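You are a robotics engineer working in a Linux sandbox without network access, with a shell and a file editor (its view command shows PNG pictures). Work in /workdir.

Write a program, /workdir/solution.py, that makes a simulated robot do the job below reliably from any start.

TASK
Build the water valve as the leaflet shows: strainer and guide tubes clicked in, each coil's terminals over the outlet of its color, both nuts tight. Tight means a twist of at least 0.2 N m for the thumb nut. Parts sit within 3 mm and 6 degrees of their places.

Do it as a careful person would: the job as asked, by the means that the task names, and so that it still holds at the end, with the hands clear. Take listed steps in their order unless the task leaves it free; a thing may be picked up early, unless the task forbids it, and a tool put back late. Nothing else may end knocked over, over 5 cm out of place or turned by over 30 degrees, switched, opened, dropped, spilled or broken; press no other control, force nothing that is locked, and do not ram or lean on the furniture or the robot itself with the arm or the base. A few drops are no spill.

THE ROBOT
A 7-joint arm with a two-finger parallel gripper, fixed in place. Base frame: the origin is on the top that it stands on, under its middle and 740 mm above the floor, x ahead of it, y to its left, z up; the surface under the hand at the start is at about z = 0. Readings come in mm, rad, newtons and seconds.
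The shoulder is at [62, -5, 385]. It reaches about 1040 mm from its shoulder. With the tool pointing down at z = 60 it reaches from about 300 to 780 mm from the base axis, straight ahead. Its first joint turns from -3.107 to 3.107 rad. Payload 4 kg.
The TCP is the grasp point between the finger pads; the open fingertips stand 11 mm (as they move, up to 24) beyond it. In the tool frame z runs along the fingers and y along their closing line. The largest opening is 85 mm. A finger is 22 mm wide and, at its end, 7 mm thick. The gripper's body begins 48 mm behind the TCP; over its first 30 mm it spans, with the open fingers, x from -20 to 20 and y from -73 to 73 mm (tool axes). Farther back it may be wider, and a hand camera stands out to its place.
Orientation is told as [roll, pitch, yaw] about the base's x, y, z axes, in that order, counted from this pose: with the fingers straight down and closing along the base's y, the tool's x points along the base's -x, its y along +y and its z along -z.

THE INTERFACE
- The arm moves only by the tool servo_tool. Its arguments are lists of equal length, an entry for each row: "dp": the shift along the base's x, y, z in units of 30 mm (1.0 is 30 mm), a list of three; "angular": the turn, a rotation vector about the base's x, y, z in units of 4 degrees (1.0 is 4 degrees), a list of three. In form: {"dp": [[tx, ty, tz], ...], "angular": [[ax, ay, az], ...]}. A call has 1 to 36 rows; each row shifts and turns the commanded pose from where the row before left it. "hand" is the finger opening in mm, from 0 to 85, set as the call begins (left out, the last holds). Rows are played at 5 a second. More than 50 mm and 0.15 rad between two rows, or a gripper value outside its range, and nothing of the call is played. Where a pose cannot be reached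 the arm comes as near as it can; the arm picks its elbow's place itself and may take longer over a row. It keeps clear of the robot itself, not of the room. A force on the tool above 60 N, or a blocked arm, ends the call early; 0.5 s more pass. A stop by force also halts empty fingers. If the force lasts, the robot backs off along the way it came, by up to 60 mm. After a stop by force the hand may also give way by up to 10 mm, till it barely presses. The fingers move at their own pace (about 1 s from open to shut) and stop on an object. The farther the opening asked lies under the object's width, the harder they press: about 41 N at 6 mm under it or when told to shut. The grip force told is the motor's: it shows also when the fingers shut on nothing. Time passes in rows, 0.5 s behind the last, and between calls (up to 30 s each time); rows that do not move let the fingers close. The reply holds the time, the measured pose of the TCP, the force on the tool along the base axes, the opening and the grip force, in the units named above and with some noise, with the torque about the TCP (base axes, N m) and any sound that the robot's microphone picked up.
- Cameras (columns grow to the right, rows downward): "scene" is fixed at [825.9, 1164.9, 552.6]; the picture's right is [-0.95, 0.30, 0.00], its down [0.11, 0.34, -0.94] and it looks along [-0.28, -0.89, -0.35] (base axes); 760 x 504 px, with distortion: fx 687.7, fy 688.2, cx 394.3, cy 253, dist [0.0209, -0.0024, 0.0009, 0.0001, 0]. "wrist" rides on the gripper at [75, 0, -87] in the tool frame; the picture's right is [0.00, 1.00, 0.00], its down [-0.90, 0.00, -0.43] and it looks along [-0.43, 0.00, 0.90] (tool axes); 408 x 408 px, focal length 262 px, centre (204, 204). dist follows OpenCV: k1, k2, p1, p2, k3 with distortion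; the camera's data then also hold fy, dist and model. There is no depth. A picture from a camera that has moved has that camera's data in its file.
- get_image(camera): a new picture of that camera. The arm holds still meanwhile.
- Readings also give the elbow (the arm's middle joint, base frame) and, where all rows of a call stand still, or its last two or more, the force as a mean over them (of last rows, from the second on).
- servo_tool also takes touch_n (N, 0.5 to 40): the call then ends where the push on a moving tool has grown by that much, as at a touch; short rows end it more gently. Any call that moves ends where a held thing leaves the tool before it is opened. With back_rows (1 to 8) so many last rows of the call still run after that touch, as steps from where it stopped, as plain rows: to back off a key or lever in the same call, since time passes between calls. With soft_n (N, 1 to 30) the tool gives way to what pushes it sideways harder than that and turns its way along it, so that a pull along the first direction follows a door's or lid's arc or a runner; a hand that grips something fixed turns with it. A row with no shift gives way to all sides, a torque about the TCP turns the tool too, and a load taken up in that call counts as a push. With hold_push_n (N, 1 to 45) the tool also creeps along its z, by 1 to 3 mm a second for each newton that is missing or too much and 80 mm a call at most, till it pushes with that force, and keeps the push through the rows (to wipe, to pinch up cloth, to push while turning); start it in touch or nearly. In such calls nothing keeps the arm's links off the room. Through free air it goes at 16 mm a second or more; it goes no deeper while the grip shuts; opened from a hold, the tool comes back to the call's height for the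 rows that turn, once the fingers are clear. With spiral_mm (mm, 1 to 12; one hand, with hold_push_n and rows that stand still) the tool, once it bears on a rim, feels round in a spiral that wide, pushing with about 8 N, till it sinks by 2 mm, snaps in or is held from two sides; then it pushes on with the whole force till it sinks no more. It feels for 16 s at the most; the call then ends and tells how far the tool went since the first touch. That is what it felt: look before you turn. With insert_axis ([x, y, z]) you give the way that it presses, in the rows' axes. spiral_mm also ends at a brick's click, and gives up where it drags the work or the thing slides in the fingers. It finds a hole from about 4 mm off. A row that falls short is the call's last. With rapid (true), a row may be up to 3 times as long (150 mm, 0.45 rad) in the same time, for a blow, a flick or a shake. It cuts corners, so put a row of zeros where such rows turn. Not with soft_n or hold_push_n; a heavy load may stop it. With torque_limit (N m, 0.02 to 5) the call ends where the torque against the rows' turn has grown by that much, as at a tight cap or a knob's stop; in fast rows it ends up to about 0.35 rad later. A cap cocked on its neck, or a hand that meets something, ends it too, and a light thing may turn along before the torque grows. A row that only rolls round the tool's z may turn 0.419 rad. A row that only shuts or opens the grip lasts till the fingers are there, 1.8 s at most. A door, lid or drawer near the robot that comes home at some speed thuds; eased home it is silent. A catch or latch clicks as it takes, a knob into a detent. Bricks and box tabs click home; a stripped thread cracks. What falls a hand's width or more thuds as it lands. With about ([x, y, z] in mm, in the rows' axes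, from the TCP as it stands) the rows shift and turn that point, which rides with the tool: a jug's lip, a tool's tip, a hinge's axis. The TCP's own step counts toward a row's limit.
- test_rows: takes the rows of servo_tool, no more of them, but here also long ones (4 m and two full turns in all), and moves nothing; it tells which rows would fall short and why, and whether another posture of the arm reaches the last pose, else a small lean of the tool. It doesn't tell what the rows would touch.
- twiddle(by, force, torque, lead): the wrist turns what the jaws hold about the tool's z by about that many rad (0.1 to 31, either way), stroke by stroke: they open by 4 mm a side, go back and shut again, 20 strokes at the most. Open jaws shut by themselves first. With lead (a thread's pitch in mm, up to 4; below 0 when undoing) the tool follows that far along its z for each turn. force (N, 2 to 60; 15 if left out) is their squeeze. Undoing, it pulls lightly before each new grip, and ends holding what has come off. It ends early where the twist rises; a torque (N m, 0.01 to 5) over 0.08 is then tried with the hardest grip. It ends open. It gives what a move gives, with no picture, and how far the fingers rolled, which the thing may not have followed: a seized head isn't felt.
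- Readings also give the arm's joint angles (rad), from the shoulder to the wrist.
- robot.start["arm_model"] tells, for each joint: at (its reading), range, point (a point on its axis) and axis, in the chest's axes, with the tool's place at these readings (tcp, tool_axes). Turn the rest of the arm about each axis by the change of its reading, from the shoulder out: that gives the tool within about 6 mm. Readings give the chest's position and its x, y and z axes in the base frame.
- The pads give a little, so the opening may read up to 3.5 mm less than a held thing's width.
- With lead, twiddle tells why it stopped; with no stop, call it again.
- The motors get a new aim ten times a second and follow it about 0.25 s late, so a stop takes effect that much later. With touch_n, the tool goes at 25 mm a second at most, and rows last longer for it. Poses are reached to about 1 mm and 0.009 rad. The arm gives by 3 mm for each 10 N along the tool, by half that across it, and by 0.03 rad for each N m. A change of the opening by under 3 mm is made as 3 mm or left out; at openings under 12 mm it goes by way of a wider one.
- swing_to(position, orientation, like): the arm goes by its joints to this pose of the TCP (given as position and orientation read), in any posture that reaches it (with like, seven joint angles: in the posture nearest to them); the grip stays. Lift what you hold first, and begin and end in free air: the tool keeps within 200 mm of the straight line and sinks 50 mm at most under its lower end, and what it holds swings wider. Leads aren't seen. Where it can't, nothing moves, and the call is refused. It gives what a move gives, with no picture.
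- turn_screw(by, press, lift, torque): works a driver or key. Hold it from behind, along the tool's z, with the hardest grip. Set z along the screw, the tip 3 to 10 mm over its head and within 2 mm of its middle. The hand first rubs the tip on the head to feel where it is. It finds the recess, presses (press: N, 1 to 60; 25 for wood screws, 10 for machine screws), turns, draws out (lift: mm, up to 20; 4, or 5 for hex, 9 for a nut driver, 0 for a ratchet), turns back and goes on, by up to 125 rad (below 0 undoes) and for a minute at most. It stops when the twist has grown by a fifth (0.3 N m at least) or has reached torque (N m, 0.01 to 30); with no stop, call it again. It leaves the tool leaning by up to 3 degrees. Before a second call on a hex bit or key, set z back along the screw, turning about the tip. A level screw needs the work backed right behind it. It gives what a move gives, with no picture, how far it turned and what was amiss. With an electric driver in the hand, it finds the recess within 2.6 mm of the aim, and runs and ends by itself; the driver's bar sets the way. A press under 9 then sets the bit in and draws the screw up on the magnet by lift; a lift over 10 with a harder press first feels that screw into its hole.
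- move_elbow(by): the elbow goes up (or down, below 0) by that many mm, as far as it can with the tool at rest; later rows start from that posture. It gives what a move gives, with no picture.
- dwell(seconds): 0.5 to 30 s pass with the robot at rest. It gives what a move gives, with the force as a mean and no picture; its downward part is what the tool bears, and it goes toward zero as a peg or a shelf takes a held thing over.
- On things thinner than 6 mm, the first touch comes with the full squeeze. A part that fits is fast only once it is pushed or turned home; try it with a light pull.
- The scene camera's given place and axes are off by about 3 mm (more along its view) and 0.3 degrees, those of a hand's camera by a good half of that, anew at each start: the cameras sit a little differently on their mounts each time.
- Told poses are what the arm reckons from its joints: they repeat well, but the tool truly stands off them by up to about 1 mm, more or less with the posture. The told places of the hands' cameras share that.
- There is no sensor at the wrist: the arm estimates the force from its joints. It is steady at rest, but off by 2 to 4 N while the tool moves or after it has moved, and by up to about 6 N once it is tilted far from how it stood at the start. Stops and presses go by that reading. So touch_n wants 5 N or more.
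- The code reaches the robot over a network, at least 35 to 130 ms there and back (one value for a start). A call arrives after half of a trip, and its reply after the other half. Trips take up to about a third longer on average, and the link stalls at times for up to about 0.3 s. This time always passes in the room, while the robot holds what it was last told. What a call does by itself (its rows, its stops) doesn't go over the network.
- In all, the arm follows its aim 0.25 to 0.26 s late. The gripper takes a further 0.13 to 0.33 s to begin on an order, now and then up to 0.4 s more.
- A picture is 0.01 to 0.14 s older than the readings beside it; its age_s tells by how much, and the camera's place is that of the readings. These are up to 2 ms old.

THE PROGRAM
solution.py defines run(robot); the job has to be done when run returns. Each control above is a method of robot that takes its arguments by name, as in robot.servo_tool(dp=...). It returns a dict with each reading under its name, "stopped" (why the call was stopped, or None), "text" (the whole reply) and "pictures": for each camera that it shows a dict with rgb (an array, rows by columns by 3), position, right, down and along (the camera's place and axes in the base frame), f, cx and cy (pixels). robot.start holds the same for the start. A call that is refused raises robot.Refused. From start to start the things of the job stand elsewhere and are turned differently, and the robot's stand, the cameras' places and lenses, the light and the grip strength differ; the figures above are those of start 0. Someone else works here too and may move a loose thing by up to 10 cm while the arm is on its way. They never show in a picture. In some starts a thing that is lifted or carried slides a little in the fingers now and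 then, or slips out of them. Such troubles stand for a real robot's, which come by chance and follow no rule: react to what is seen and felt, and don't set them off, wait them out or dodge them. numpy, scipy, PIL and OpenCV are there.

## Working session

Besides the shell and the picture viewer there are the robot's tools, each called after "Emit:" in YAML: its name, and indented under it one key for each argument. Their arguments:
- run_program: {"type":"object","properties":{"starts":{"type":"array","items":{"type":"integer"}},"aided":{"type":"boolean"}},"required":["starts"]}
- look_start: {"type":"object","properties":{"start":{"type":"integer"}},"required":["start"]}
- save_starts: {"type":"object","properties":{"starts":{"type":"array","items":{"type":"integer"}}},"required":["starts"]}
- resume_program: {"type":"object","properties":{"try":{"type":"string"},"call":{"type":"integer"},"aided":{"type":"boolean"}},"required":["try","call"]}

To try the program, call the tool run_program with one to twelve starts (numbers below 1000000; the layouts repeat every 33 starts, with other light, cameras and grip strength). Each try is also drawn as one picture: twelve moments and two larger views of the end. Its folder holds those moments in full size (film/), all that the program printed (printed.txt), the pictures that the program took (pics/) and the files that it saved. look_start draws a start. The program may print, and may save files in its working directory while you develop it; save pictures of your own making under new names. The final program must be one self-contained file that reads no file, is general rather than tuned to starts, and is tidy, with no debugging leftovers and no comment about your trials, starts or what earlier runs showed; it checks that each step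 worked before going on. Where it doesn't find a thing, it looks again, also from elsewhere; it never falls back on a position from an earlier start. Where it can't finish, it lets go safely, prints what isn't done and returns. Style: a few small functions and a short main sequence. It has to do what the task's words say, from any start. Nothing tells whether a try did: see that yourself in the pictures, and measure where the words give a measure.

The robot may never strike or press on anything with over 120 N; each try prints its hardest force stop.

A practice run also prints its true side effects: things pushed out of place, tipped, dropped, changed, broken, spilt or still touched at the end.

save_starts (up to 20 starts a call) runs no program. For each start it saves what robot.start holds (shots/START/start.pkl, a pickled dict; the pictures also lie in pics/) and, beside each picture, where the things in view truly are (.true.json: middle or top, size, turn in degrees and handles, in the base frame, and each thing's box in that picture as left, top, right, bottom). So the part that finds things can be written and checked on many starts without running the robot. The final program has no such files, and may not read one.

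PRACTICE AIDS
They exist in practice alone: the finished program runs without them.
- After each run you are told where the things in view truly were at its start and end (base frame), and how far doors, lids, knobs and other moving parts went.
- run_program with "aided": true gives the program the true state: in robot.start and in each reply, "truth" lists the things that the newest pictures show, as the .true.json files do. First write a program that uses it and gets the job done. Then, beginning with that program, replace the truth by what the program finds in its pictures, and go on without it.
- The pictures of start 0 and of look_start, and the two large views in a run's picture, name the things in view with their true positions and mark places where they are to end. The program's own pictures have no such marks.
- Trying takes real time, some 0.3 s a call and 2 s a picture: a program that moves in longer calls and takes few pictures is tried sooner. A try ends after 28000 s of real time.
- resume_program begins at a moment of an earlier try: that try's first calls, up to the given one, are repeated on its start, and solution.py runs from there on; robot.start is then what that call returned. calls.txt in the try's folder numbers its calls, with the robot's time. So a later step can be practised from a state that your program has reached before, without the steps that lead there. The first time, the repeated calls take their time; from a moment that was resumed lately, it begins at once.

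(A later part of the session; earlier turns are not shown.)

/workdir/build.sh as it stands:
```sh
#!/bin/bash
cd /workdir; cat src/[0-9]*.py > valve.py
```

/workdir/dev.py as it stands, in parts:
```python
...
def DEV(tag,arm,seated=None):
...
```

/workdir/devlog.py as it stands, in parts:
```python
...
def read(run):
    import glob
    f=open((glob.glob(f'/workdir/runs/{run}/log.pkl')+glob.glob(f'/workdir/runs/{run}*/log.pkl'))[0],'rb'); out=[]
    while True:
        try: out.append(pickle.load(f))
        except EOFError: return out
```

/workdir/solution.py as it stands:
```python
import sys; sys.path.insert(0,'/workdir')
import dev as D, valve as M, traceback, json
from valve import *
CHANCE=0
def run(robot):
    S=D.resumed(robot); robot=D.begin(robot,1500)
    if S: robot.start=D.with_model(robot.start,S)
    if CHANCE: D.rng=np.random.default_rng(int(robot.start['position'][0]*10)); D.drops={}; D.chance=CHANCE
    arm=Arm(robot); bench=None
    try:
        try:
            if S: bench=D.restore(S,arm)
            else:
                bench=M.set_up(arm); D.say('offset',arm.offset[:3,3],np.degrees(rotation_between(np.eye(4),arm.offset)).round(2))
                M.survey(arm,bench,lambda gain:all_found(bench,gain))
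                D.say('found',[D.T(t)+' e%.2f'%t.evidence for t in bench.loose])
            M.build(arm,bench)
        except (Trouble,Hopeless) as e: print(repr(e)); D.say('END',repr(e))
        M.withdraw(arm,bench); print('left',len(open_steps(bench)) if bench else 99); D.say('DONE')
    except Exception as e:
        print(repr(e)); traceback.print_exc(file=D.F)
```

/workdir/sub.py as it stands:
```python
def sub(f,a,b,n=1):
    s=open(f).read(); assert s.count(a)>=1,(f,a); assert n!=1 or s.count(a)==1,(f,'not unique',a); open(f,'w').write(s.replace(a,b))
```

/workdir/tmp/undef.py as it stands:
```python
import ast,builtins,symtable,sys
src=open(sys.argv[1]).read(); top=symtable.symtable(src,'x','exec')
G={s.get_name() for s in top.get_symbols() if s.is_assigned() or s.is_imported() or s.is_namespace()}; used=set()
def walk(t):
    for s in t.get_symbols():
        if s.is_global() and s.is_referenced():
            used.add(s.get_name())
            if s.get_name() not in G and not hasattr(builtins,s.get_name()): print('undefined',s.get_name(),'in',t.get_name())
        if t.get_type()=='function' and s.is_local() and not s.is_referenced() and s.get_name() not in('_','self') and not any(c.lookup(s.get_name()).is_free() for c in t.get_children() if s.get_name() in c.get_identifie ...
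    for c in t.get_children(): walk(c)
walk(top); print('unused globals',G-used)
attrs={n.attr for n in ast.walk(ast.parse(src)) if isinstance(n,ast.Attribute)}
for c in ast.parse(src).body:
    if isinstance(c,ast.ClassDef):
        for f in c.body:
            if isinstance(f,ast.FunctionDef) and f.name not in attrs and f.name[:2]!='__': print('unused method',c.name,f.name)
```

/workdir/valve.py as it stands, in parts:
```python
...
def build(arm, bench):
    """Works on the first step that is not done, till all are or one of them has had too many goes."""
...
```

```bash
cd /workdir; cat src/50_grips.py src/60_survey.py
```

```text
# ---------------------------------------------------------------- planning a move

# In the part's frame, `take` is the tool's pose as the fingers close and `tool` its pose once they hold.
# `rest` is the part's pose over the origin when it is let go.
Grip = collections.namedtuple("Grip", "take tool rest width opening")
Move = collections.namedtuple("Move", "grip way places")
Drag = collections.namedtuple("Drag", "tool pull way")
BACK = 50  # the hand looks at a part from this far before it takes it
HOVER = 14  # and at the part when it is this far from touching down


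def bearings(part, tilt, fitting):
    """Ways to turn the tool to a part that is to be let go with this tilt, each with a cost.

    The tool spins about the part's axis and leans about the closing line. The yoke may also roll into the grip.
    """
    spins = (0, 180) if part.kind == "yoke" or fitting and "coil" in part.kind else range(0, 360, 15)
    leans = range(-30, 31, 5) if fitting else range(-175, 181, 5)
    rolls = (0, -5, 5, -12, 12, -20, 20) if part.kind == "yoke" else (0,)
    for spin, lean, roll in itertools.product(rad(spins), rad(leans), rad(rolls)):
        spun = shift(z=9) @ turn(X * roll) @ shift(z=-9) @ turn(Z * spin)
        taking = part.pose @ spun @ turn(Y * lean) @ DOWN
        if lean_of(taking) < rad(66) and abs(taking[2, 1]) < 0.55:
            rest = resting(part.kind, tilt) @ turn(Z * np.copysign(np.pi / 2, lean)) if tilt else np.eye(4)
            both = np.array([lean_of(taking), lean_of(rest @ turn(Y * lean) @ DOWN)])
            if both[1] < rad(71):
                cost = 1.5 * both.sum() + 2 * both @ both + 6 * abs(taking[2, 1]) + 6 * abs(roll)
                yield (spun, spin, lean, rest), taking, cost


@functools.cache
def pinch(hold, lean, floors, aside):
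    """The leaning tool's pose that has most of the hold between the pads, and the length that it holds.

    The hand stays above the `floors`, each given as the bottom row of a pose of the part over it.
    """
    turned, tip = turn(Y * lean) @ DOWN, fingertip(hold.width)
    skin, pad = apply(turned, hand_skin(hold.width + 10)), apply(turned, fingers(round(hold.width)).pieces[0].hull)
    x, depth, z = (grid.ravel() for grid in np.meshgrid(np.arange(-8, 9, 2), np.arange(0, 10, 1.0),
                                                        np.arange(hold.low - 8, hold.high + 1)))
    origins = Z * z[:, None] - apply(turned, np.stack([x, 0 * x, tip - depth], 1))
    gap = np.min([origins @ up + height + (skin @ up).min() for *up, height in floors], axis=0)
    free = (origins[:, 2] + pad[:, 2].min() > hold.above - 0.01) & (gap > 0.5)
    axis = (Z * spread(hold.low, hold.high, 1)[:, None] - origins[:, None]) @ turned[:3, :3]
    inside = np.minimum(11 - abs(axis[..., 0]), np.minimum(tip - axis[..., 2] + 2, axis[..., 2] - tip + 37))
    held = ramp(inside, 1.5, 4).mean(1) * (hold.high - hold.low) * free
    best = np.argmax(np.minimum(held, 16) - 0.6 * abs(x - aside) - 2 * ramp(gap, 3, 0) - 100 * ~free)
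    return shift(*origins[best]) @ turned, held[best]


def hand_room(tool, width, opening, things):
    """How far the hand keeps from the things, open and shut, as far as it matters."""
    return clearance(apply(tool, np.vstack([hand_skin(opening), fingers(round(width)).skin[:300]])), things, 9)


def room_cost(tool, width, opening, things):
    """The price of little room for the hand; infinite where there is none."""
    room = hand_room(tool, width, opening, things)
    return 4 * ((9 - room) / 6) ** 2 if room > 1.5 else np.inf


def cheapest(options, price):
    """Options in the order of their whole cost. Each comes with a first cost, and `price` adds the rest lazily."""
    queue = [(cost, False, number, option) for number, (option, cost) in enumerate(options)]
    heapq.heapify(queue)
    while queue and queue[0][0] < np.inf:
        cost, priced, number, option = heapq.heappop(queue)
        if priced:
            yield option
        else:
            option, extra = price(option)
            heapq.heappush(queue, (cost + extra, True, number, option))


def way_cost(arm, start, goal):
    """The price of the way from start to goal, and of an awkward posture there."""
    before, after, stretch = arm.joints.rough(start), arm.joints.rough(goal), arm.joints.stretch(goal)
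    return (0.25 * abs(after - before).max() + norm(goal[:3, 2:] - start[:3, 2:], axis=0) @ (0.25, 0.001)
            + 0.1 * abs(after[6]) + ramp(stretch, 330, 250) * lean_of(goal))


def grips(arm, bench, part, tilt, fitting):
    """Grips that have room where the part is, the best first."""
    others, on_floor = bench.besides(part), raised(part.pose, -part.skin[:, 2].min())

    def price(option):
        hold, (spun, spin, lean, rest) = option
        floors = tuple(tuple(pose[2].round(2)) for pose in (on_floor @ spun, rest))
        wanted, priced = min(9, 0.8 * (hold.high - max(hold.low, hold.above))), [(None, np.inf)]
        for aside, extra in itertools.product((0, -6, 6), (18, 8)):
            tool, held = pinch(hold, lean, floors, aside)
            taking = part.pose @ spun @ tool
            if held < 0.5 * wanted or not all(arm.joints.within_reach(taking @ shift(z=-z)) for z in (0, BACK)):
                break
            grip = Grip(spun @ tool, turn(Z * spin) @ tool, rest @ turn(-Z * spin * bool(tilt)), hold.width, hold.width + extra)
            if (part.shape.gap(apply(grip.take, fingers(round(hold.width) + 3).skin)) < 0.2
                    or apply(grip.rest, part.shape.skin)[:, 2].min() < -0.6):
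                break
            room = room_cost(taking, hold.width, hold.width + extra, others)
            priced.append((grip, room + (extra < 18) + abs(aside) / 5 + 4 * max(0, 1 - held / wanted)))
            if room < 1:
                break
        return min(priced, key=lambda entry: entry[1])

    holds = list(enumerate(HOLDS[part.kind][:1 if fitting else None]))
    return cheapest([((hold, bearing), cost + 2 * rank + way_cost(arm, arm.pose, taking))
                     for bearing, taking, cost in bearings(part, tilt, fitting) for rank, hold in holds], price)


def roomy(arm, start, grip, places, things):
    """Of the places (each with a cost) where a part may be let go, those that leave the hand room, the best first."""
    def price(place):
        tool = place @ grip.rest @ grip.tool
        if not all(arm.joints.within_reach(raised(tool, up)) for up in (0, 60)):
            return None, np.inf
        cost = room_cost(tool, grip.width, grip.width + 9, things)
        return place, cost if cost == np.inf else cost + room_cost(tool @ shift(z=-BACK), grip.width, grip.width + 9, things)

    return cheapest([(place, cost + way_cost(arm, start, place @ grip.rest @ grip.tool)) for place, cost in places], price)


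def clear_spots(bench, part):
    """A few clear spots of the table, handy to the part, the valve and the arm, each with a cost."""
    points = apply(bench.valve.pose, square(390, 30)) * (1, 1, 0)
    points = points[bench.within(points, 0.65) & (abs(norm(points, axis=1) - 530) < 170)]
    room = np.array([clearance(point + np.outer([12, 40], Z), bench.besides(part), 90) for point in points])
    costs = (norm(points - part.middle, axis=1) + norm(points - bench.valve.middle, axis=1)
             + abs(norm(points, axis=1) - 540)) / 800 + (90 - room) / 20
    chosen = []
    for index in np.argsort(costs):
        if room[index] > 35 and len(chosen) < 8 and all(norm(points[index] - spot) > 70 for spot, _ in chosen):
            chosen.append((points[index], costs[index]))
    return chosen


def layovers(arm, bench, part, tilt):
    """Places to set a part down with this tilt. One that is left lying must be easy to stand up from there."""
    for spot, cost in clear_spots(bench, part):
        for yaw in range(0, 360, 30):
            place = shift(*spot) @ turn(Z * rad(yaw))
            next_tool = place @ shift(0, -12, 22) @ turn(X * rad(52)) @ turn(Z * rad(-90)) @ DOWN
            if tilt < 60 or (norm(spot - part.middle) > 50 and place[:3, 1] @ unit(spot) > 0.3
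                             and arm.joints.within_reach(next_tool @ shift(z=-BACK))
                             and clearance(apply(next_tool @ shift(z=-12), hand_skin(35)), bench.besides(part)) > 12):
                yield place, cost


def carried(grip, kind):
    """The skin of the hand with the part in it."""
    return np.vstack([hand_skin(grip.width), apply(inv(grip.tool), SHAPES[kind].skin[::4])])


def plan_carry(arm, start, angles, kind, grip, places, height, things):
    """The first of the places that the held part can be brought down on from this height, and the way there."""
    for place in places:
        goal = place @ grip.rest @ grip.tool
        ways = (plan(start, angles, raised(goal, height), carried(grip, kind), things)
                for plan in (arm.joints.glide, arm.joints.plan))
        way = next(filter(None, ways), None)
        leave = [goal, *line(goal, goal @ shift(z=-BACK), 20), *arm.joints.column(goal @ shift(z=-BACK), 220)]
        if (way and arm.joints.follow(way.angles, leave) is not None
                and all(clearance(apply(pose, hand_skin(grip.width + 9)), things) > 1 for pose in leave)):
            return place, way
    return None


def plan_move(arm, bench, part, places, height, tilt=0, fitting=False):
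    """A way to take the part and to bring it down on one of the places from this height; None if there is none."""
    others = bench.besides(part)
    pairs = ((grip, list(itertools.islice(roomy(arm, part.pose @ grip.take, grip, places, others), 6)))
             for grip in itertools.islice(grips(arm, bench, part, tilt, fitting), 200))
    for grip, options in itertools.islice((pair for pair in pairs if pair[1]), 25):
        tool = part.pose @ grip.take
        look = arm.plan(tool @ shift(z=-BACK), hand_skin(grip.opening), bench.things)
        angles = arm.joints.follow(look.angles, line(tool @ shift(z=-BACK), tool)) if look else None
        if angles is not None and plan_carry(arm, tool, angles, part.kind, grip, options, height, others):
            return Move(grip, look, places)
    return None


def plan_fitting(arm, bench, part, step):
    """A move that takes the part straight into the valve, or None."""
    turns = (0,) if "coil" in part.kind else (0, 180) if part.kind == "yoke" else range(0, 360, 15)
    places = [(bench.valve.pose @ shift(*step.place) @ turn(Z * yaw), 0) for yaw in rad(turns)]
    return plan_move(arm, bench, part, places, step.entry + HOVER, fitting=True) if part.tilt < 0.2 else None


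def plan_layover(arm, bench, part):
    """A move that sets the part down on a clear spot, as nearly upright as it can, or None."""
    moves = (plan_move(arm, bench, part, list(layovers(arm, bench, part, tilt)), HOVER, tilt)
             for tilt in PARTS[part.kind].tilts if rad(tilt) < min(part.tilt + 0.3, 2))
    return next(filter(None, moves), None)


def pulls(bench, part):
    """Shifts that slide a part into the open or toward the arm's easy reach, each with a cost."""
    others, skin = bench.besides(part), part.skin[::3] + Z * 1.5
    tightest = min(clearance(skin, others), 0) - 1
    for angle in rad(range(0, 360, 15)):
        way = np.array([np.cos(angle), np.sin(angle), 0])
        for length in range(5, 61, 5):
            if clearance(skin + way * length, others) < tightest:
                break
            if length % 20 == 0:
                end = (part.middle + way * length) * (1, 1, 0)
                room = clearance(end[None] + Z * 35, others, 32) / 5 + clearance(end[None] + Z * 70, others, 70) / 15
                yield way * length, max(abs(norm(end) - 530) - 200, 0) / 15 - room - length / 80


def plan_drag(arm, bench, part):
    """Where to set the shut fingertips on a part that no grip gets at, and how to pull it from there; or None."""
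    others, top = bench.besides(part), part.skin[part.skin[:, 2] > part.skin[:, 2].max() - 1].mean(0)

    def price(option):
        tool, pull = option
        poses = [shift(*pull * t - Z * 2) @ tool for t in np.linspace(0, 1, 7)]
        poses += [pose @ shift(z=-back) for pose in (poses[0], poses[-1]) for back in (15, 30, BACK)]
        cost = 0
        for pose in poses:
            cost = max(cost, room_cost(pose, 0, 0, others) if arm.joints.within_reach(pose) else np.inf)
            if cost == np.inf or apply(pose, hand_skin(0))[:, 2].min() < 1:
                return None, np.inf
        return option, cost

    tips = [(0, 0), (0, -7), (0, 7), (10, 8), (-10, -8), (20, -9), (-20, 9), (40, -10), (-40, 10)]
    tools = [shift(*top) @ turn(Z * rad(spin)) @ turn(Y * rad(lean)) @ DOWN @ shift(-x, 0, -fingertip(0))
             for spin in range(0, 360, 30) for lean, x in tips]
    costs = [3 * lean_of(tool) + norm(np.cross(top - tool[:3, 3], tool[:3, 2])) / 7 + way_cost(arm, arm.pose, tool) for tool in tools]
    options = [((tool, pull), cost + extra) for pull, extra in pulls(bench, part) for tool, cost in zip(tools, costs)]
    for tool, pull in itertools.islice(cheapest(options, price), 20):
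        way = arm.plan(tool @ shift(z=-BACK), hand_skin(30), bench.things)
        if way:
            return Drag(tool, pull, way)
    return None


# ---------------------------------------------------------------- looking round

def overhead(arm, point, height, spin):
    """The tool straight down at a height over a point, spun from where the last joint is at its middle."""
    return shift(*point[:2], height) @ turn(Z * (heading(point - arm.joints.shoulder) + spin + np.pi)) @ DOWN


def go_to_any(arm, poses, things):
    """Takes the empty hand to the first of the poses that it can get to, and opens it wide there."""
    ways = (arm.plan(pose, hand_skin(arm.width), things) for pose in poses
            if arm.joints.within_reach(pose) and clearance(apply(pose, hand_skin(85)), things) > 12)
    arm.travel(next(filter(None, ways), None), hand=85)


def wide_views(arm):
    """Pictures of the whole table: the fixed camera's and the hand's, at first from where it is and then from elsewhere."""
    yield View(arm.robot.start["pictures"]["scene"])
    yield arm.view(arm.robot.start["pictures"]["wrist"])
    for bearing in rad([0, 35, -35, -70, 65]):
        point = arm.joints.shoulder + apply(turn(Z * bearing), X * 370)
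        with contextlib.suppress(Trouble):
            go_to_any(arm, [overhead(arm, point, 350, spin) for spin in (2.6, -2.6)], [Thing("mast", np.eye(4))])
        yield View(arm.robot.get_image(camera="scene")["pictures"]["scene"])
        yield arm.view()


def find_room(arm):
    """The valve and the leaflet, roughly."""
    valve = None
    for view in wide_views(arm):
        valve = find_valve(view) or valve
        leaflet = valve and find_near(Thing("leaflet", valve.pose @ shift(y=195)), view, 160, 4, 24)
        if leaflet:
            return valve, leaflet
    raise Hopeless("the valve and its leaflet were not found")


def set_up(arm):
    """Finds the valve and the leaflet, and learns from the valve how the hand's camera truly sits."""
    valve, leaflet = find_room(arm)
    things, views, fits = Bench(valve, leaflet).things, [], []
    away = valve.middle - arm.joints.shoulder
    over = arm.joints.shoulder + away * max(1, 280 / norm(away[:2]))
    for spin in np.array([2, 0, -2, -1, 1]) * np.sign(arm.angles[6]):
        if len(fits) < 3:
            with contextlib.suppress(Trouble):
                go_to_any(arm, [overhead(arm, over, height, spin) for height in (150, 200)], things)
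                views.append(arm.view())
                fits += filter(None, [find_near(valve, views[-1], 90, 2, 4)])
    if not fits:
        raise Hopeless("the hand's camera does not show the valve")
    middle = fits[0].moved(np.mean([fit.middle for fit in fits], axis=0) - fits[0].middle)
    close, arm.offset = refine(middle, views, slack(10, 10, yaw=3), reaches=(5, 3, 2, 1.5, 1.5, 1.5),
                               mount=slack(2, 2, 2, 0.3, 0.3, 0.3))
    bench = Bench(close, Thing("leaflet", close.pose @ inv(valve.pose) @ leaflet.pose))
    views = [view.at(view.pose @ arm.offset) for view in views]
    table = [bench.cells[(bench.coverage(view) > 0.5) & (bench.floor(bench.cells) == 0)] * (1, 1, 0) for view in views]
    arm.wood = np.median(np.vstack([sample(view.chroma, view.project(points)) for view, points in zip(views, table)]), 0)
    for view in views:
        view.tell_paints(arm.wood)
        bench.take_in(view)
    return bench


def survey(arm, bench, done):
    """Takes pictures where most of the field is still unseen, till `done`, which is told how much the next would show."""
    poses = [overhead(arm, point, 230 if near > 300 else 140, spin)
             for point, near in zip(bench.cells[::5], bench.near[::5]) for spin in np.arange(-2.5, 2.6, 1)]
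    poses = [pose for pose in poses if arm.joints.within_reach(pose)
             and clearance(apply(pose, hand_skin(85)[::5]), bench.assembly + bench.room) > 25]
    view = arm.view()
    bench.take_in(view)
    camera = inv(arm.pose) @ view.pose
    gains = np.array([bench.coverage(view.at(pose @ camera)) for pose in poses])
    for _ in range(16):
        gain = gains @ bench.unseen
        if done(gain.max()):
            return
        best = np.argsort(-gain / [1 + way_cost(arm, arm.pose, pose) for pose in poses])[:60]
        with contextlib.suppress(Trouble):
            go_to_any(arm, [poses[i] for i in best], bench.things)
        bench.take_in(arm.view())


def all_found(bench, gain):
    return gain < 3 or gain < 14 and all(bench.missing(kind, 0.06) <= 0 for kind in PARTS)


def look_down(arm, bench, point):
    """A picture of a point from as nearly straight above as the arm can get."""
    tools = [overhead(arm, point, 0, spin) @ turn(Y * lean) for spin in np.arange(-2.75, 2.8, 0.5) for lean in (0, 0.25, 0.5)]
    tools = sorted((shift(*Z * 180 - apply(tool, arm.eye)) @ tool for tool in tools),
                   key=lambda tool: way_cost(arm, arm.pose, shift(*point) @ tool))
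    slants = [turn(unit(np.cross(Z, point)) * angle) for angle in (0, 0.25, -0.25, 0.5, -0.5, 0.8)]
    go_to_any(arm, [shift(*point) @ slant @ tool for slant in slants for tool in tools], bench.things)
    return arm.view()


def side_views(arm, bench, point):
    """Close pictures of a point of the valve, from one side after another."""
    for spin in np.array([2.4, 0.8, -0.8, -2.4]) * np.sign(arm.angles[6]):
        tools = [overhead(arm, point, height, spin) @ turn(Y * lean) for height in (135, 180) for lean in (0, 0.3, -0.3)]
        with contextlib.suppress(Trouble):
            go_to_any(arm, tools, bench.things)
            yield arm.view()


def relocate(bench, part, view, from_above=False):
    """The part as a close picture shows it, or None where it is not about its place. Headings are told from above."""
    others = bench.besides(part)
    view = view.without([thing for thing in bench.assembly if thing is not part], [part] if part in bench.loose else [])
    yaws = range(0, 360, 4) if from_above else [0] if "coil" in part.kind and part in bench.loose else range(-12, 13, 4)
    guesses = [part.moved(0, Z * yaw) for yaw in rad(yaws if has_heading(part) else [0])]
    guesses = best_shifts(guesses, view, square(9, 1), others)[:2]
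    plays = [(slack(2, 2, 2, 5, 5, 5), 0.06)]
    if part.tilt < 0.02:
        plays.append((slack(2, 2, 0.3, yaw=4 * has_heading(part)), 0))
    fits = [(refine(guess, [view], play, others)[0], doubt) for guess in guesses for play, doubt in plays]
    open_minded = from_above if part.kind == "plunger" else part.kind in bench.fallen
    if open_minded:
        firm = [thing for thing in others if thing in bench.assembly or thing.kind == "holder"]
        fits += [(fit, 0.05) for fit in bench.search(view, part.kind, view.project(part.middle))
                 if not any(overlap(fit, thing) for thing in firm)]
        fits += [(refine(fit.moved(0, Z * np.pi), [view], slack(2, 2, yaw=4), others)[0], doubt)
                 for fit, doubt in fits if toppled(fit)]
    gains = {}
    for fit, doubt in fits:
        fit.score = match(fit, view, others)[0]
        gains[fit] = (fit.score - doubt - 0.2) * edge_scores(fit, view, others)[2]
        for earlier in bench.views[-1:] if open_minded and part.kind != "plunger" else ():
            gains[fit] += max(match(fit, earlier, others, leeway=2)[0] - 0.25, 0) * edge_scores(fit, earlier, others)[2]
    found = max(gains, key=gains.get, default=None)
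    return found if found and found.score > 0.7 * PARTS[part.kind].least else None


def find_in_hand(bench, part, tool, view, squash):
    """The held part as the picture shows it. It may have slid or tipped between the pads, and a soft one is squashed."""
    axes, rated, view = tool[:3, :3].T, [], view.without(bench.assembly)
    pinched = inv(part.pose) @ tool @ np.diag([1, squash, 1, 1]) @ inv(tool) @ part.pose
    aside = 1 if part.kind == "plunger" else 5  # between the pads a plunger shows too little to tell more
    slides = np.array([(x, 0, z) for x in np.arange(-aside, aside + 0.1, 0.5) for z in range(-2, 13, 2)])
    for pitch in range(-15, 16, 3):
        guess = Thing(part.kind, part.pose @ pinched).moved(0, axes[1] * rad(pitch))
        scores, _, count = edge_scores(guess, view, bench.things, slides @ axes)
        scores = scores - (abs(slides) @ (0.15, 0, 0.2) + 0.2 * abs(pitch)) / np.sqrt(count + 1)
        rated.append((scores.max(), guess.moved(slides[scores.argmax()] @ axes)))
    play = np.vstack([slack(0.7, 0.3, 0.3, 0.3, 0.7) @ np.kron(np.eye(2), axes),
                      np.append(0 * Z, part.pose[:3, 2] * (0.1 if "coil" in part.kind else 0.01 * has_heading(part)))])
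    found = refine(max(rated, key=lambda pair: pair[0])[1], [view], play, bench.things, (5, 3, 2, 1.5, 1.5))[0]
    found, doubt = Thing(part.kind, found.pose @ inv(pinched)), 0.5 + 4 * (1 - squash)
    return found.moved(-axes[0] * np.clip((found.middle - part.middle) @ axes[0], -doubt, doubt))
```

```bash
cd /workdir; cat src/70_work.py src/80_main.py
```

```text
# ---------------------------------------------------------------- handling parts

def check_place(bench, part, view, from_above=False):
    """Sets a part's pose right by a close picture. True if the part is there and has hardly moved."""
    found = relocate(bench, part, view, from_above)
    same = found and norm(found.middle - part.middle) < 6 and norm(rotation_between(part.pose, found.pose)) < 0.25
    if found:
        bench.forget(part)
        part.pose = found.pose
        bench.add(part)
    else:
        print(f"the {part.kind} is not where it was seen")
        bench.lose(part)
    bench.take_in(view)
    return same


def approach(arm, bench, part, move):
    """Goes to the part and looks at it closely. True if it lies as the move was planned for."""
    arm.travel(move.way, hand=move.grip.opening)
    return (check_place(bench, part, arm.view())
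            and hand_room(part.pose @ move.grip.take, move.grip.width, move.grip.opening, bench.besides(part)) > 0.3)


def take(arm, bench, part, grip):
    """Closes the fingers on the part, and notes the grip as it came out."""
    goal = part.pose @ grip.take
    arm.move(goal @ shift(z=12 - BACK))
    if arm.move(goal, touch_n=8):
        arm.move(raised(arm.pose, 1.5))
    arrived = norm(arm.pose[:3, 3] - goal[:3, 3]) < 6
    for _ in range(2):
        if arrived and not arm.holds:
            arm.set_fingers(max(grip.width - 6, 0))
    if not arm.holds or arm.width > grip.width + 2:
        let_go(arm, grip)
        arm.joints.barred.append(goal @ shift(z=-BACK))
        bench.lose(part)
        raise Trouble(f"the fingers did not close on the {part.kind}")
    off = inv(goal) @ arm.pose
    tool = grip.tool @ shift(off[0, 3], 0, off[2, 3]) @ turn(Y * rotation_between(np.eye(4), off)[1])
    arm.load = part.kind, grip._replace(tool=tool)
    bench.forget(part)


def let_go(arm, grip):
    arm.load = None
    arm.set_fingers(grip.width + 9)
    arm.move(arm.pose @ shift(z=-BACK))


def drag(arm, bench, part):
    """Pulls a part out of a tight spot with the shut fingertips."""
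    plan = plan_drag(arm, bench, part)
    if not plan:
        bench.lose(part)
        raise Trouble(f"there is no way to get at the {part.kind}")
    arm.travel(plan.way, hand=30)
    before = part.middle
    if check_place(bench, part, arm.view()):
        tool = shift(*part.middle - before) @ plan.tool
        arm.set_fingers(0)
        arm.move(raised(tool, 8))
        arm.move(raised(tool, -5), touch_n=5)
        arm.move(raised(arm.pose, min(0.3 * (arm.reading["ft_force"][2] - 6), 0)))
        arm.move(shift(*plan.pull) @ arm.pose, touch_n=20)
        arm.move(raised(arm.pose, 8))
        arm.move(arm.pose @ shift(z=-BACK))
        bench.forget(part)
        bench.lose(part.moved(plan.pull))
        bench.fallen.add(part.kind)


def carry(arm, bench, places, height):
    """Takes the held part to the best of the places, and stays this high over it. Gives that place."""
    options = itertools.islice(roomy(arm, arm.pose, arm.load[1], places, bench.things), 12)
    place, way = plan_carry(arm, arm.pose, arm.angles, *arm.load, options, height, bench.things) or (None, None)
    arm.travel(way)
    return place


def sight(arm, bench):
    """Learns from a picture how the part now sits in the fingers. Gives the picture."""
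    (kind, grip), view = arm.load, arm.view()
    part = find_in_hand(bench, arm.held, arm.pose, view, min(1, (arm.width + 1) / grip.width))
    arm.load = kind, grip._replace(tool=inv(part.pose) @ arm.pose)
    return view


def set_down(arm, bench, places):
    place = carry(arm, bench, places, HOVER)
    sight(arm, bench)
    kind, grip = arm.load
    goal = place @ grip.rest @ grip.tool
    arm.move(raised(goal, -3), touch_n=6)
    bench.add(Thing(kind, shift(*arm.pose[:2, 3] - goal[:2, 3]) @ place @ grip.rest))
    let_go(arm, grip)


# ---------------------------------------------------------------- building

def seat(arm, kind, goal):
    """Lowers the held part into its place. True if it went in, and with a snap where it has to click."""
    def above():
        return arm.pose[2, 3] - goal[2, 3] - PROUD.get(kind, 0)

    arm.heard = ""
    arm.move(raised(goal, -1.5), touch_n=7)
    DEV("lowered", arm, goal)
    if above() > 2.5:
        arm.press(10, spiral_mm=2.5)
        DEV("spiral", arm, goal)
    if kind not in ("strainer", "tube") or above() > 2.5:
        return above() <= 2.5 and (kind != "nut" or above() > -5.5)
    for options in ({}, {"spiral_mm": 2.5}, {}):
        if "snap" not in arm.heard:
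            arm.press(45, **options)
            DEV("pressed", arm, goal)
    return "snap" in arm.heard


def still_there(arm, grip):
    """Whether the fingers, sent back to where they have just let go of a part, close on it again."""
    arm.move(arm.pose @ shift(z=BACK - 2), touch_n=8)
    arm.set_fingers(grip.width - 6)
    felt = arm.holds and abs(arm.width - grip.width) < 2
    let_go(arm, grip)
    return felt


def fit(arm, bench, step, places):
    """Puts the held part into the valve and looks whether it sits right. A nut that is held upright is not let go."""
    place = carry(arm, bench, places, step.entry + HOVER)
    for _ in range(3):
        view = sight(arm, bench)
        others = [arm.held, *bench.built.values(), *bench.loose]
        valve = refine(bench.valve, [view], slack(1.5, 1.5, 1, 0.2, 0.2, 0.3), others)[0]
        grip = arm.load[1]
        goal = valve.pose @ inv(bench.valve.pose) @ place @ grip.tool
        if hand_room(raised(goal, 3), grip.width, grip.width + 5, bench.things) < 0.3:
            raise Trouble(f"the {step.kind} has slid too far in the fingers")
        arm.move(raised(goal, step.entry + 3))
        if seat(arm, step.kind, goal):
            bench.built[step], arm.load = Thing(step.kind, place), None
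            if step.kind != "nut" or lean_of(arm.pose) > 0.035:
                let_go(arm, grip)
            if step.kind == "plunger" and not still_there(arm, grip):
                arm.dropped = bench.built.pop(step)
                raise Trouble("the plunger has not stayed in its place")
            if step.kind not in PROUD:
                inspect(arm, bench, [step], [arm.view()])
            return
        arm.move(raised(goal, step.entry + HOVER))
    raise Trouble(f"the {step.kind} does not go home")


def sits(part, found):
    """Whether a part was found at its place, with a margin on what the task allows."""
    rotation = rotation_between(part.pose, found.pose)
    return (norm(found.middle - part.middle) < 2.8 and found.tilt < rad(5)
            and (not has_heading(part) or abs(rotation[2]) < rad(3)))


def inspect(arm, bench, steps, views=()):
    """Looks whether the parts of these steps sit in their places. Those that don't count as loose again."""
    doubts = {step: [] for step in steps}
    for view in itertools.chain(views, side_views(arm, bench, apply(bench.valve.pose, steps[0].place))):
        for step in list(doubts):
            found = relocate(bench, bench.built[step], view)
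            if found and found.score > min(CLEAR, 0.9 * PARTS[step.kind].least) and sits(bench.built[step], found):
                del doubts[step]
            elif found:
                doubts[step].append(found)
        if not doubts:
            return
    for step, sightings in doubts.items():
        found = max(sightings, key=lambda found: found.score, default=None)
        if not found:
            print(f"the {step.kind} is not in its place")
            bench.lose(bench.built.pop(step))
            bench.fallen.add(step.kind)
        elif not sits(bench.built[step], found):
            print(f"the {bench.built.pop(step).kind} does not sit right")
            bench.add(found)


def uncovered(bench):
    """The steps whose parts sit loosely in the valve with nothing over them."""
    steps = [step for step in STEPS if step in bench.built]
    return [step for index, step in enumerate(steps) if step.kind not in PROUD and not any(
        later.place[0] == step.place[0] or "yoke" in (step.kind, later.kind) for later in steps[index + 1:])]


def best_arc(arm, bench, nut):
    """The longest run of tool poses that goes clockwise round the nut with reach and room."""
    hold, runs = HOLDS["nut"][0], []

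    def usable(pose):
        return (arm.joints.within_reach(pose) and arm.joints.posture(pose, bench.room) is not None
                and room_cost(pose, hold.width, hold.width + 12, bench.besides(nut)) < np.inf)

    for lean in rad([0, -20, 20, -30, 30]):
        tool = pinch(hold, lean, ((0, 0, 1, 0),), 0)[0]
        poses = [nut.pose @ turn(-Z * spin) @ tool for spin in rad(range(0, 720, 6))]
        runs += [list(run) for good, run in itertools.groupby(poses, usable) if good]
        if runs and not lean:
            break
    longest = max(runs, key=len, default=[])
    return longest[max(0, len(longest) // 2 - 12):][:24]


def turn_by_strokes(arm, arc):
    """Turns a nut with a leaning hand, to and fro along the arc. True once two strokes running have met the twist."""
    width, stalled = HOLDS["nut"][0].width, False
    for stroke in range(600 // len(arc)):
        level = [raised(pose, PROUD["nut"] * max(0.5 - stroke * len(arc) / 720, 0)) for pose in arc]
        arm.move(level[0])
        arm.set_fingers(width - 6)
        stopped = arm.play([raised(pose, -0.02 * row) for row, pose in enumerate(level[1:])], level[0], torque_limit=TIGHT)
        reached = int(np.argmin([norm(rotation_between(arm.pose, pose)) for pose in arc]))
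        DEV("stroke %d/%d M%s" % (reached, len(arc), arm.reading["moment"]), arm, level[reached])
        arm.set_fingers(width + 12)
        if stopped and stalled and reached < 6:
            return True
        stalled = stopped
        arm.play(level[reached::-1], level[reached])
    return False


def twiddle(arm):
    """Turns a nut with the wrist. True once the twist has risen."""
    for _ in range(4):
        if "twist" in (arm.call("twiddle", by=31, force=20, torque=TIGHT, lead=1) or ""):
            return True
    return False


def tighten(arm, bench, step):
    """Screws down a nut that sits on its stud, and looks whether it has run down. The hand may still be holding it."""
    nut = bench.built[step]
    if not arm.holds:
        arc = best_arc(arm, bench, nut)
        if len(arc) < 4:
            raise Hopeless("there is no room to turn the nut")
        start = raised(arc[0] if lean_of(arc[0]) > 0.1 else arc[len(arc) // 2], PROUD["nut"] / 2)
        arm.travel(arm.plan(start @ shift(z=-BACK), hand_skin(36), bench.things), hand=36)
        arm.move(start)
    tight = twiddle(arm) if lean_of(arm.pose) < 0.1 else turn_by_strokes(arm, arc)
    arm.move(arm.pose @ shift(z=-BACK))
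    view = arm.view()
    low, high = (edge_scores(nut.moved(Z * up), view, bench.besides(nut), square(1, 0.5))[0].max() for up in (0, PROUD["nut"]))
    DEV("nut low %.2f high %.2f" % (low, high), arm)
    if not tight or high > low + 0.05:
        raise Trouble("the nut is not tight yet")
    bench.tight.add(step)


def pick(arm, bench, kind):
    """The part of this kind to go for next: a clearly seen one near the valve. Lost parts are looked for first."""
    for _ in range(3):
        if bench.missing(kind, 0.06) > 0:
            survey(arm, bench, lambda gain: gain < 2 or bench.missing(kind, 0.06) <= 0)
        parts = [part for part in bench.loose if part.kind == kind]
        if parts:
            return min(parts, key=lambda part: (-min(part.evidence, 0.1), norm(part.middle - bench.valve.middle)))
        bench.fallen.add(kind)
        bench.unseen += 0.5
    raise Hopeless(f"no {kind} was found")


def advance(arm, bench, step):
    """Fits a part for the step, or sets it down or drags it so that it is easier to fit."""
    part = pick(arm, bench, step.kind)
    if part.score < CLEAR and ("coil" in part.kind or part.kind in bench.fallen or toppled(part)):
        with contextlib.suppress(Trouble):
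            check_place(bench, part, look_down(arm, bench, part.middle), from_above=True)
    if part not in bench.loose:
        return
    fitting = plan_fitting(arm, bench, part, step)
    move = fitting or plan_layover(arm, bench, part)
    if not move:
        drag(arm, bench, part)
    elif approach(arm, bench, part, move):
        take(arm, bench, part, move.grip)
        if fitting:
            fit(arm, bench, step, move.places)
        else:
            set_down(arm, bench, move.places)


def free_hand(arm, bench):
    """Sets down what the hand still holds, or notes where to look for what it has lost."""
    if arm.load:
        set_down(arm, bench, list(layovers(arm, bench, arm.held, 0)))
    if arm.dropped:
        bench.lose(arm.dropped)
        bench.fallen.add(arm.dropped.kind)
        arm.dropped = None
        arm.rise(arm.pose[2, 3] + 50)


def recover(arm, bench):
    """After a mishap: frees the hand, and if it was near the valve, looks what still sits there."""
    near = norm((arm.pose[:3, 3] - bench.valve.middle)[:2]) < 140
    free_hand(arm, bench)
    if near and uncovered(bench):
        inspect(arm, bench, uncovered(bench))


def open_steps(bench):
    return [step for step in STEPS if step not in bench.built or step.kind == "nut" and step not in bench.tight]


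def build(arm, bench):
    """Works on the first step that is not done, till all are or one of them has had too many goes."""
    goes, shaken = collections.Counter(), False
    while open_steps(bench):
        step = open_steps(bench)[0]
        DEV(step, arm, bench)
        goes[step] += 1
        if goes[step] > 40:
            raise Hopeless(f"the {step.kind} could not be fitted")
        try:
            if shaken:
                recover(arm, bench)
            elif step in bench.built:
                tighten(arm, bench, step)
            else:
                advance(arm, bench, step)
            shaken = False
        except Trouble as trouble:
            print(trouble)
            shaken = True


def withdraw(arm, bench):
    """Leaves the hand empty and well above the table."""
    with contextlib.suppress(Trouble):
        if bench:
            free_hand(arm, bench)
    with contextlib.suppress(Trouble):
        if arm.load:
            arm.move(raised(arm.pose, -arm.held.skin[:, 2].min()), touch_n=6)
        arm.load = None
        arm.set_fingers(min(arm.width + 12, 85))
        arm.rise(230)


def run(robot):
    arm, bench = Arm(robot), None
    try:
        bench = set_up(arm)
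        survey(arm, bench, lambda gain: all_found(bench, gain))
        build(arm, bench)
    except (Trouble, Hopeless) as trouble:
        print(trouble)
    withdraw(arm, bench)
    left = open_steps(bench) if bench else STEPS
    print("not done: " + ", ".join(step.kind for step in left) if left else "the valve is built")
```

```bash
cd /workdir; cp solution.py old/solution_dev.py; cp -r src old/src_027
python - <<'E'
from sub import sub
sub('src/80_main.py','''    except (Trouble, Hopeless) as trouble:
        print(trouble)
    withdraw''','''    except Exception as reason:
        print(f"stopping: {reason}")
    withdraw''')
E
cat > final.sh <<'E'
#!/bin/bash
cd /workdir; ./build.sh; grep -v '^ *DEV(' valve.py > solution.py; python -c "import ast;ast.parse(open('solution.py').read())"; python tmp/undef.py solution.py | grep -v "unused local"; grep -n "DEV\|open(\|import " solution.py; wc solution.py; awk 'length>130' solution.py | wc -l
E
chmod +x final.sh; ./final.sh
python - <<'E'
import ast,re,collections
src=open('/workdir/solution.py').read(); t=ast.parse(src)
names=[n.name for n in ast.walk(t) if isinstance(n,(ast.FunctionDef,ast.ClassDef))]
for n in names:
    if len(re.findall(r'\b'+n+r'\b',src))<2: print('unused',n)
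print(len(names))
E
df -h /workdir | tail -1; du -sh runs
```

```text
unused globals {'run', 'coil_shape'}
7:import collections
8:import contextlib
9:import copy
10:import functools
11:import heapq
12:import itertools
14:import cv2
15:import numpy as np
16:from scipy.spatial.transform import Rotation
 1824 11498 91652 solution.py
1
192
/dev/vda        252G  6.4G   75G   8% /
4.7G	runs
```

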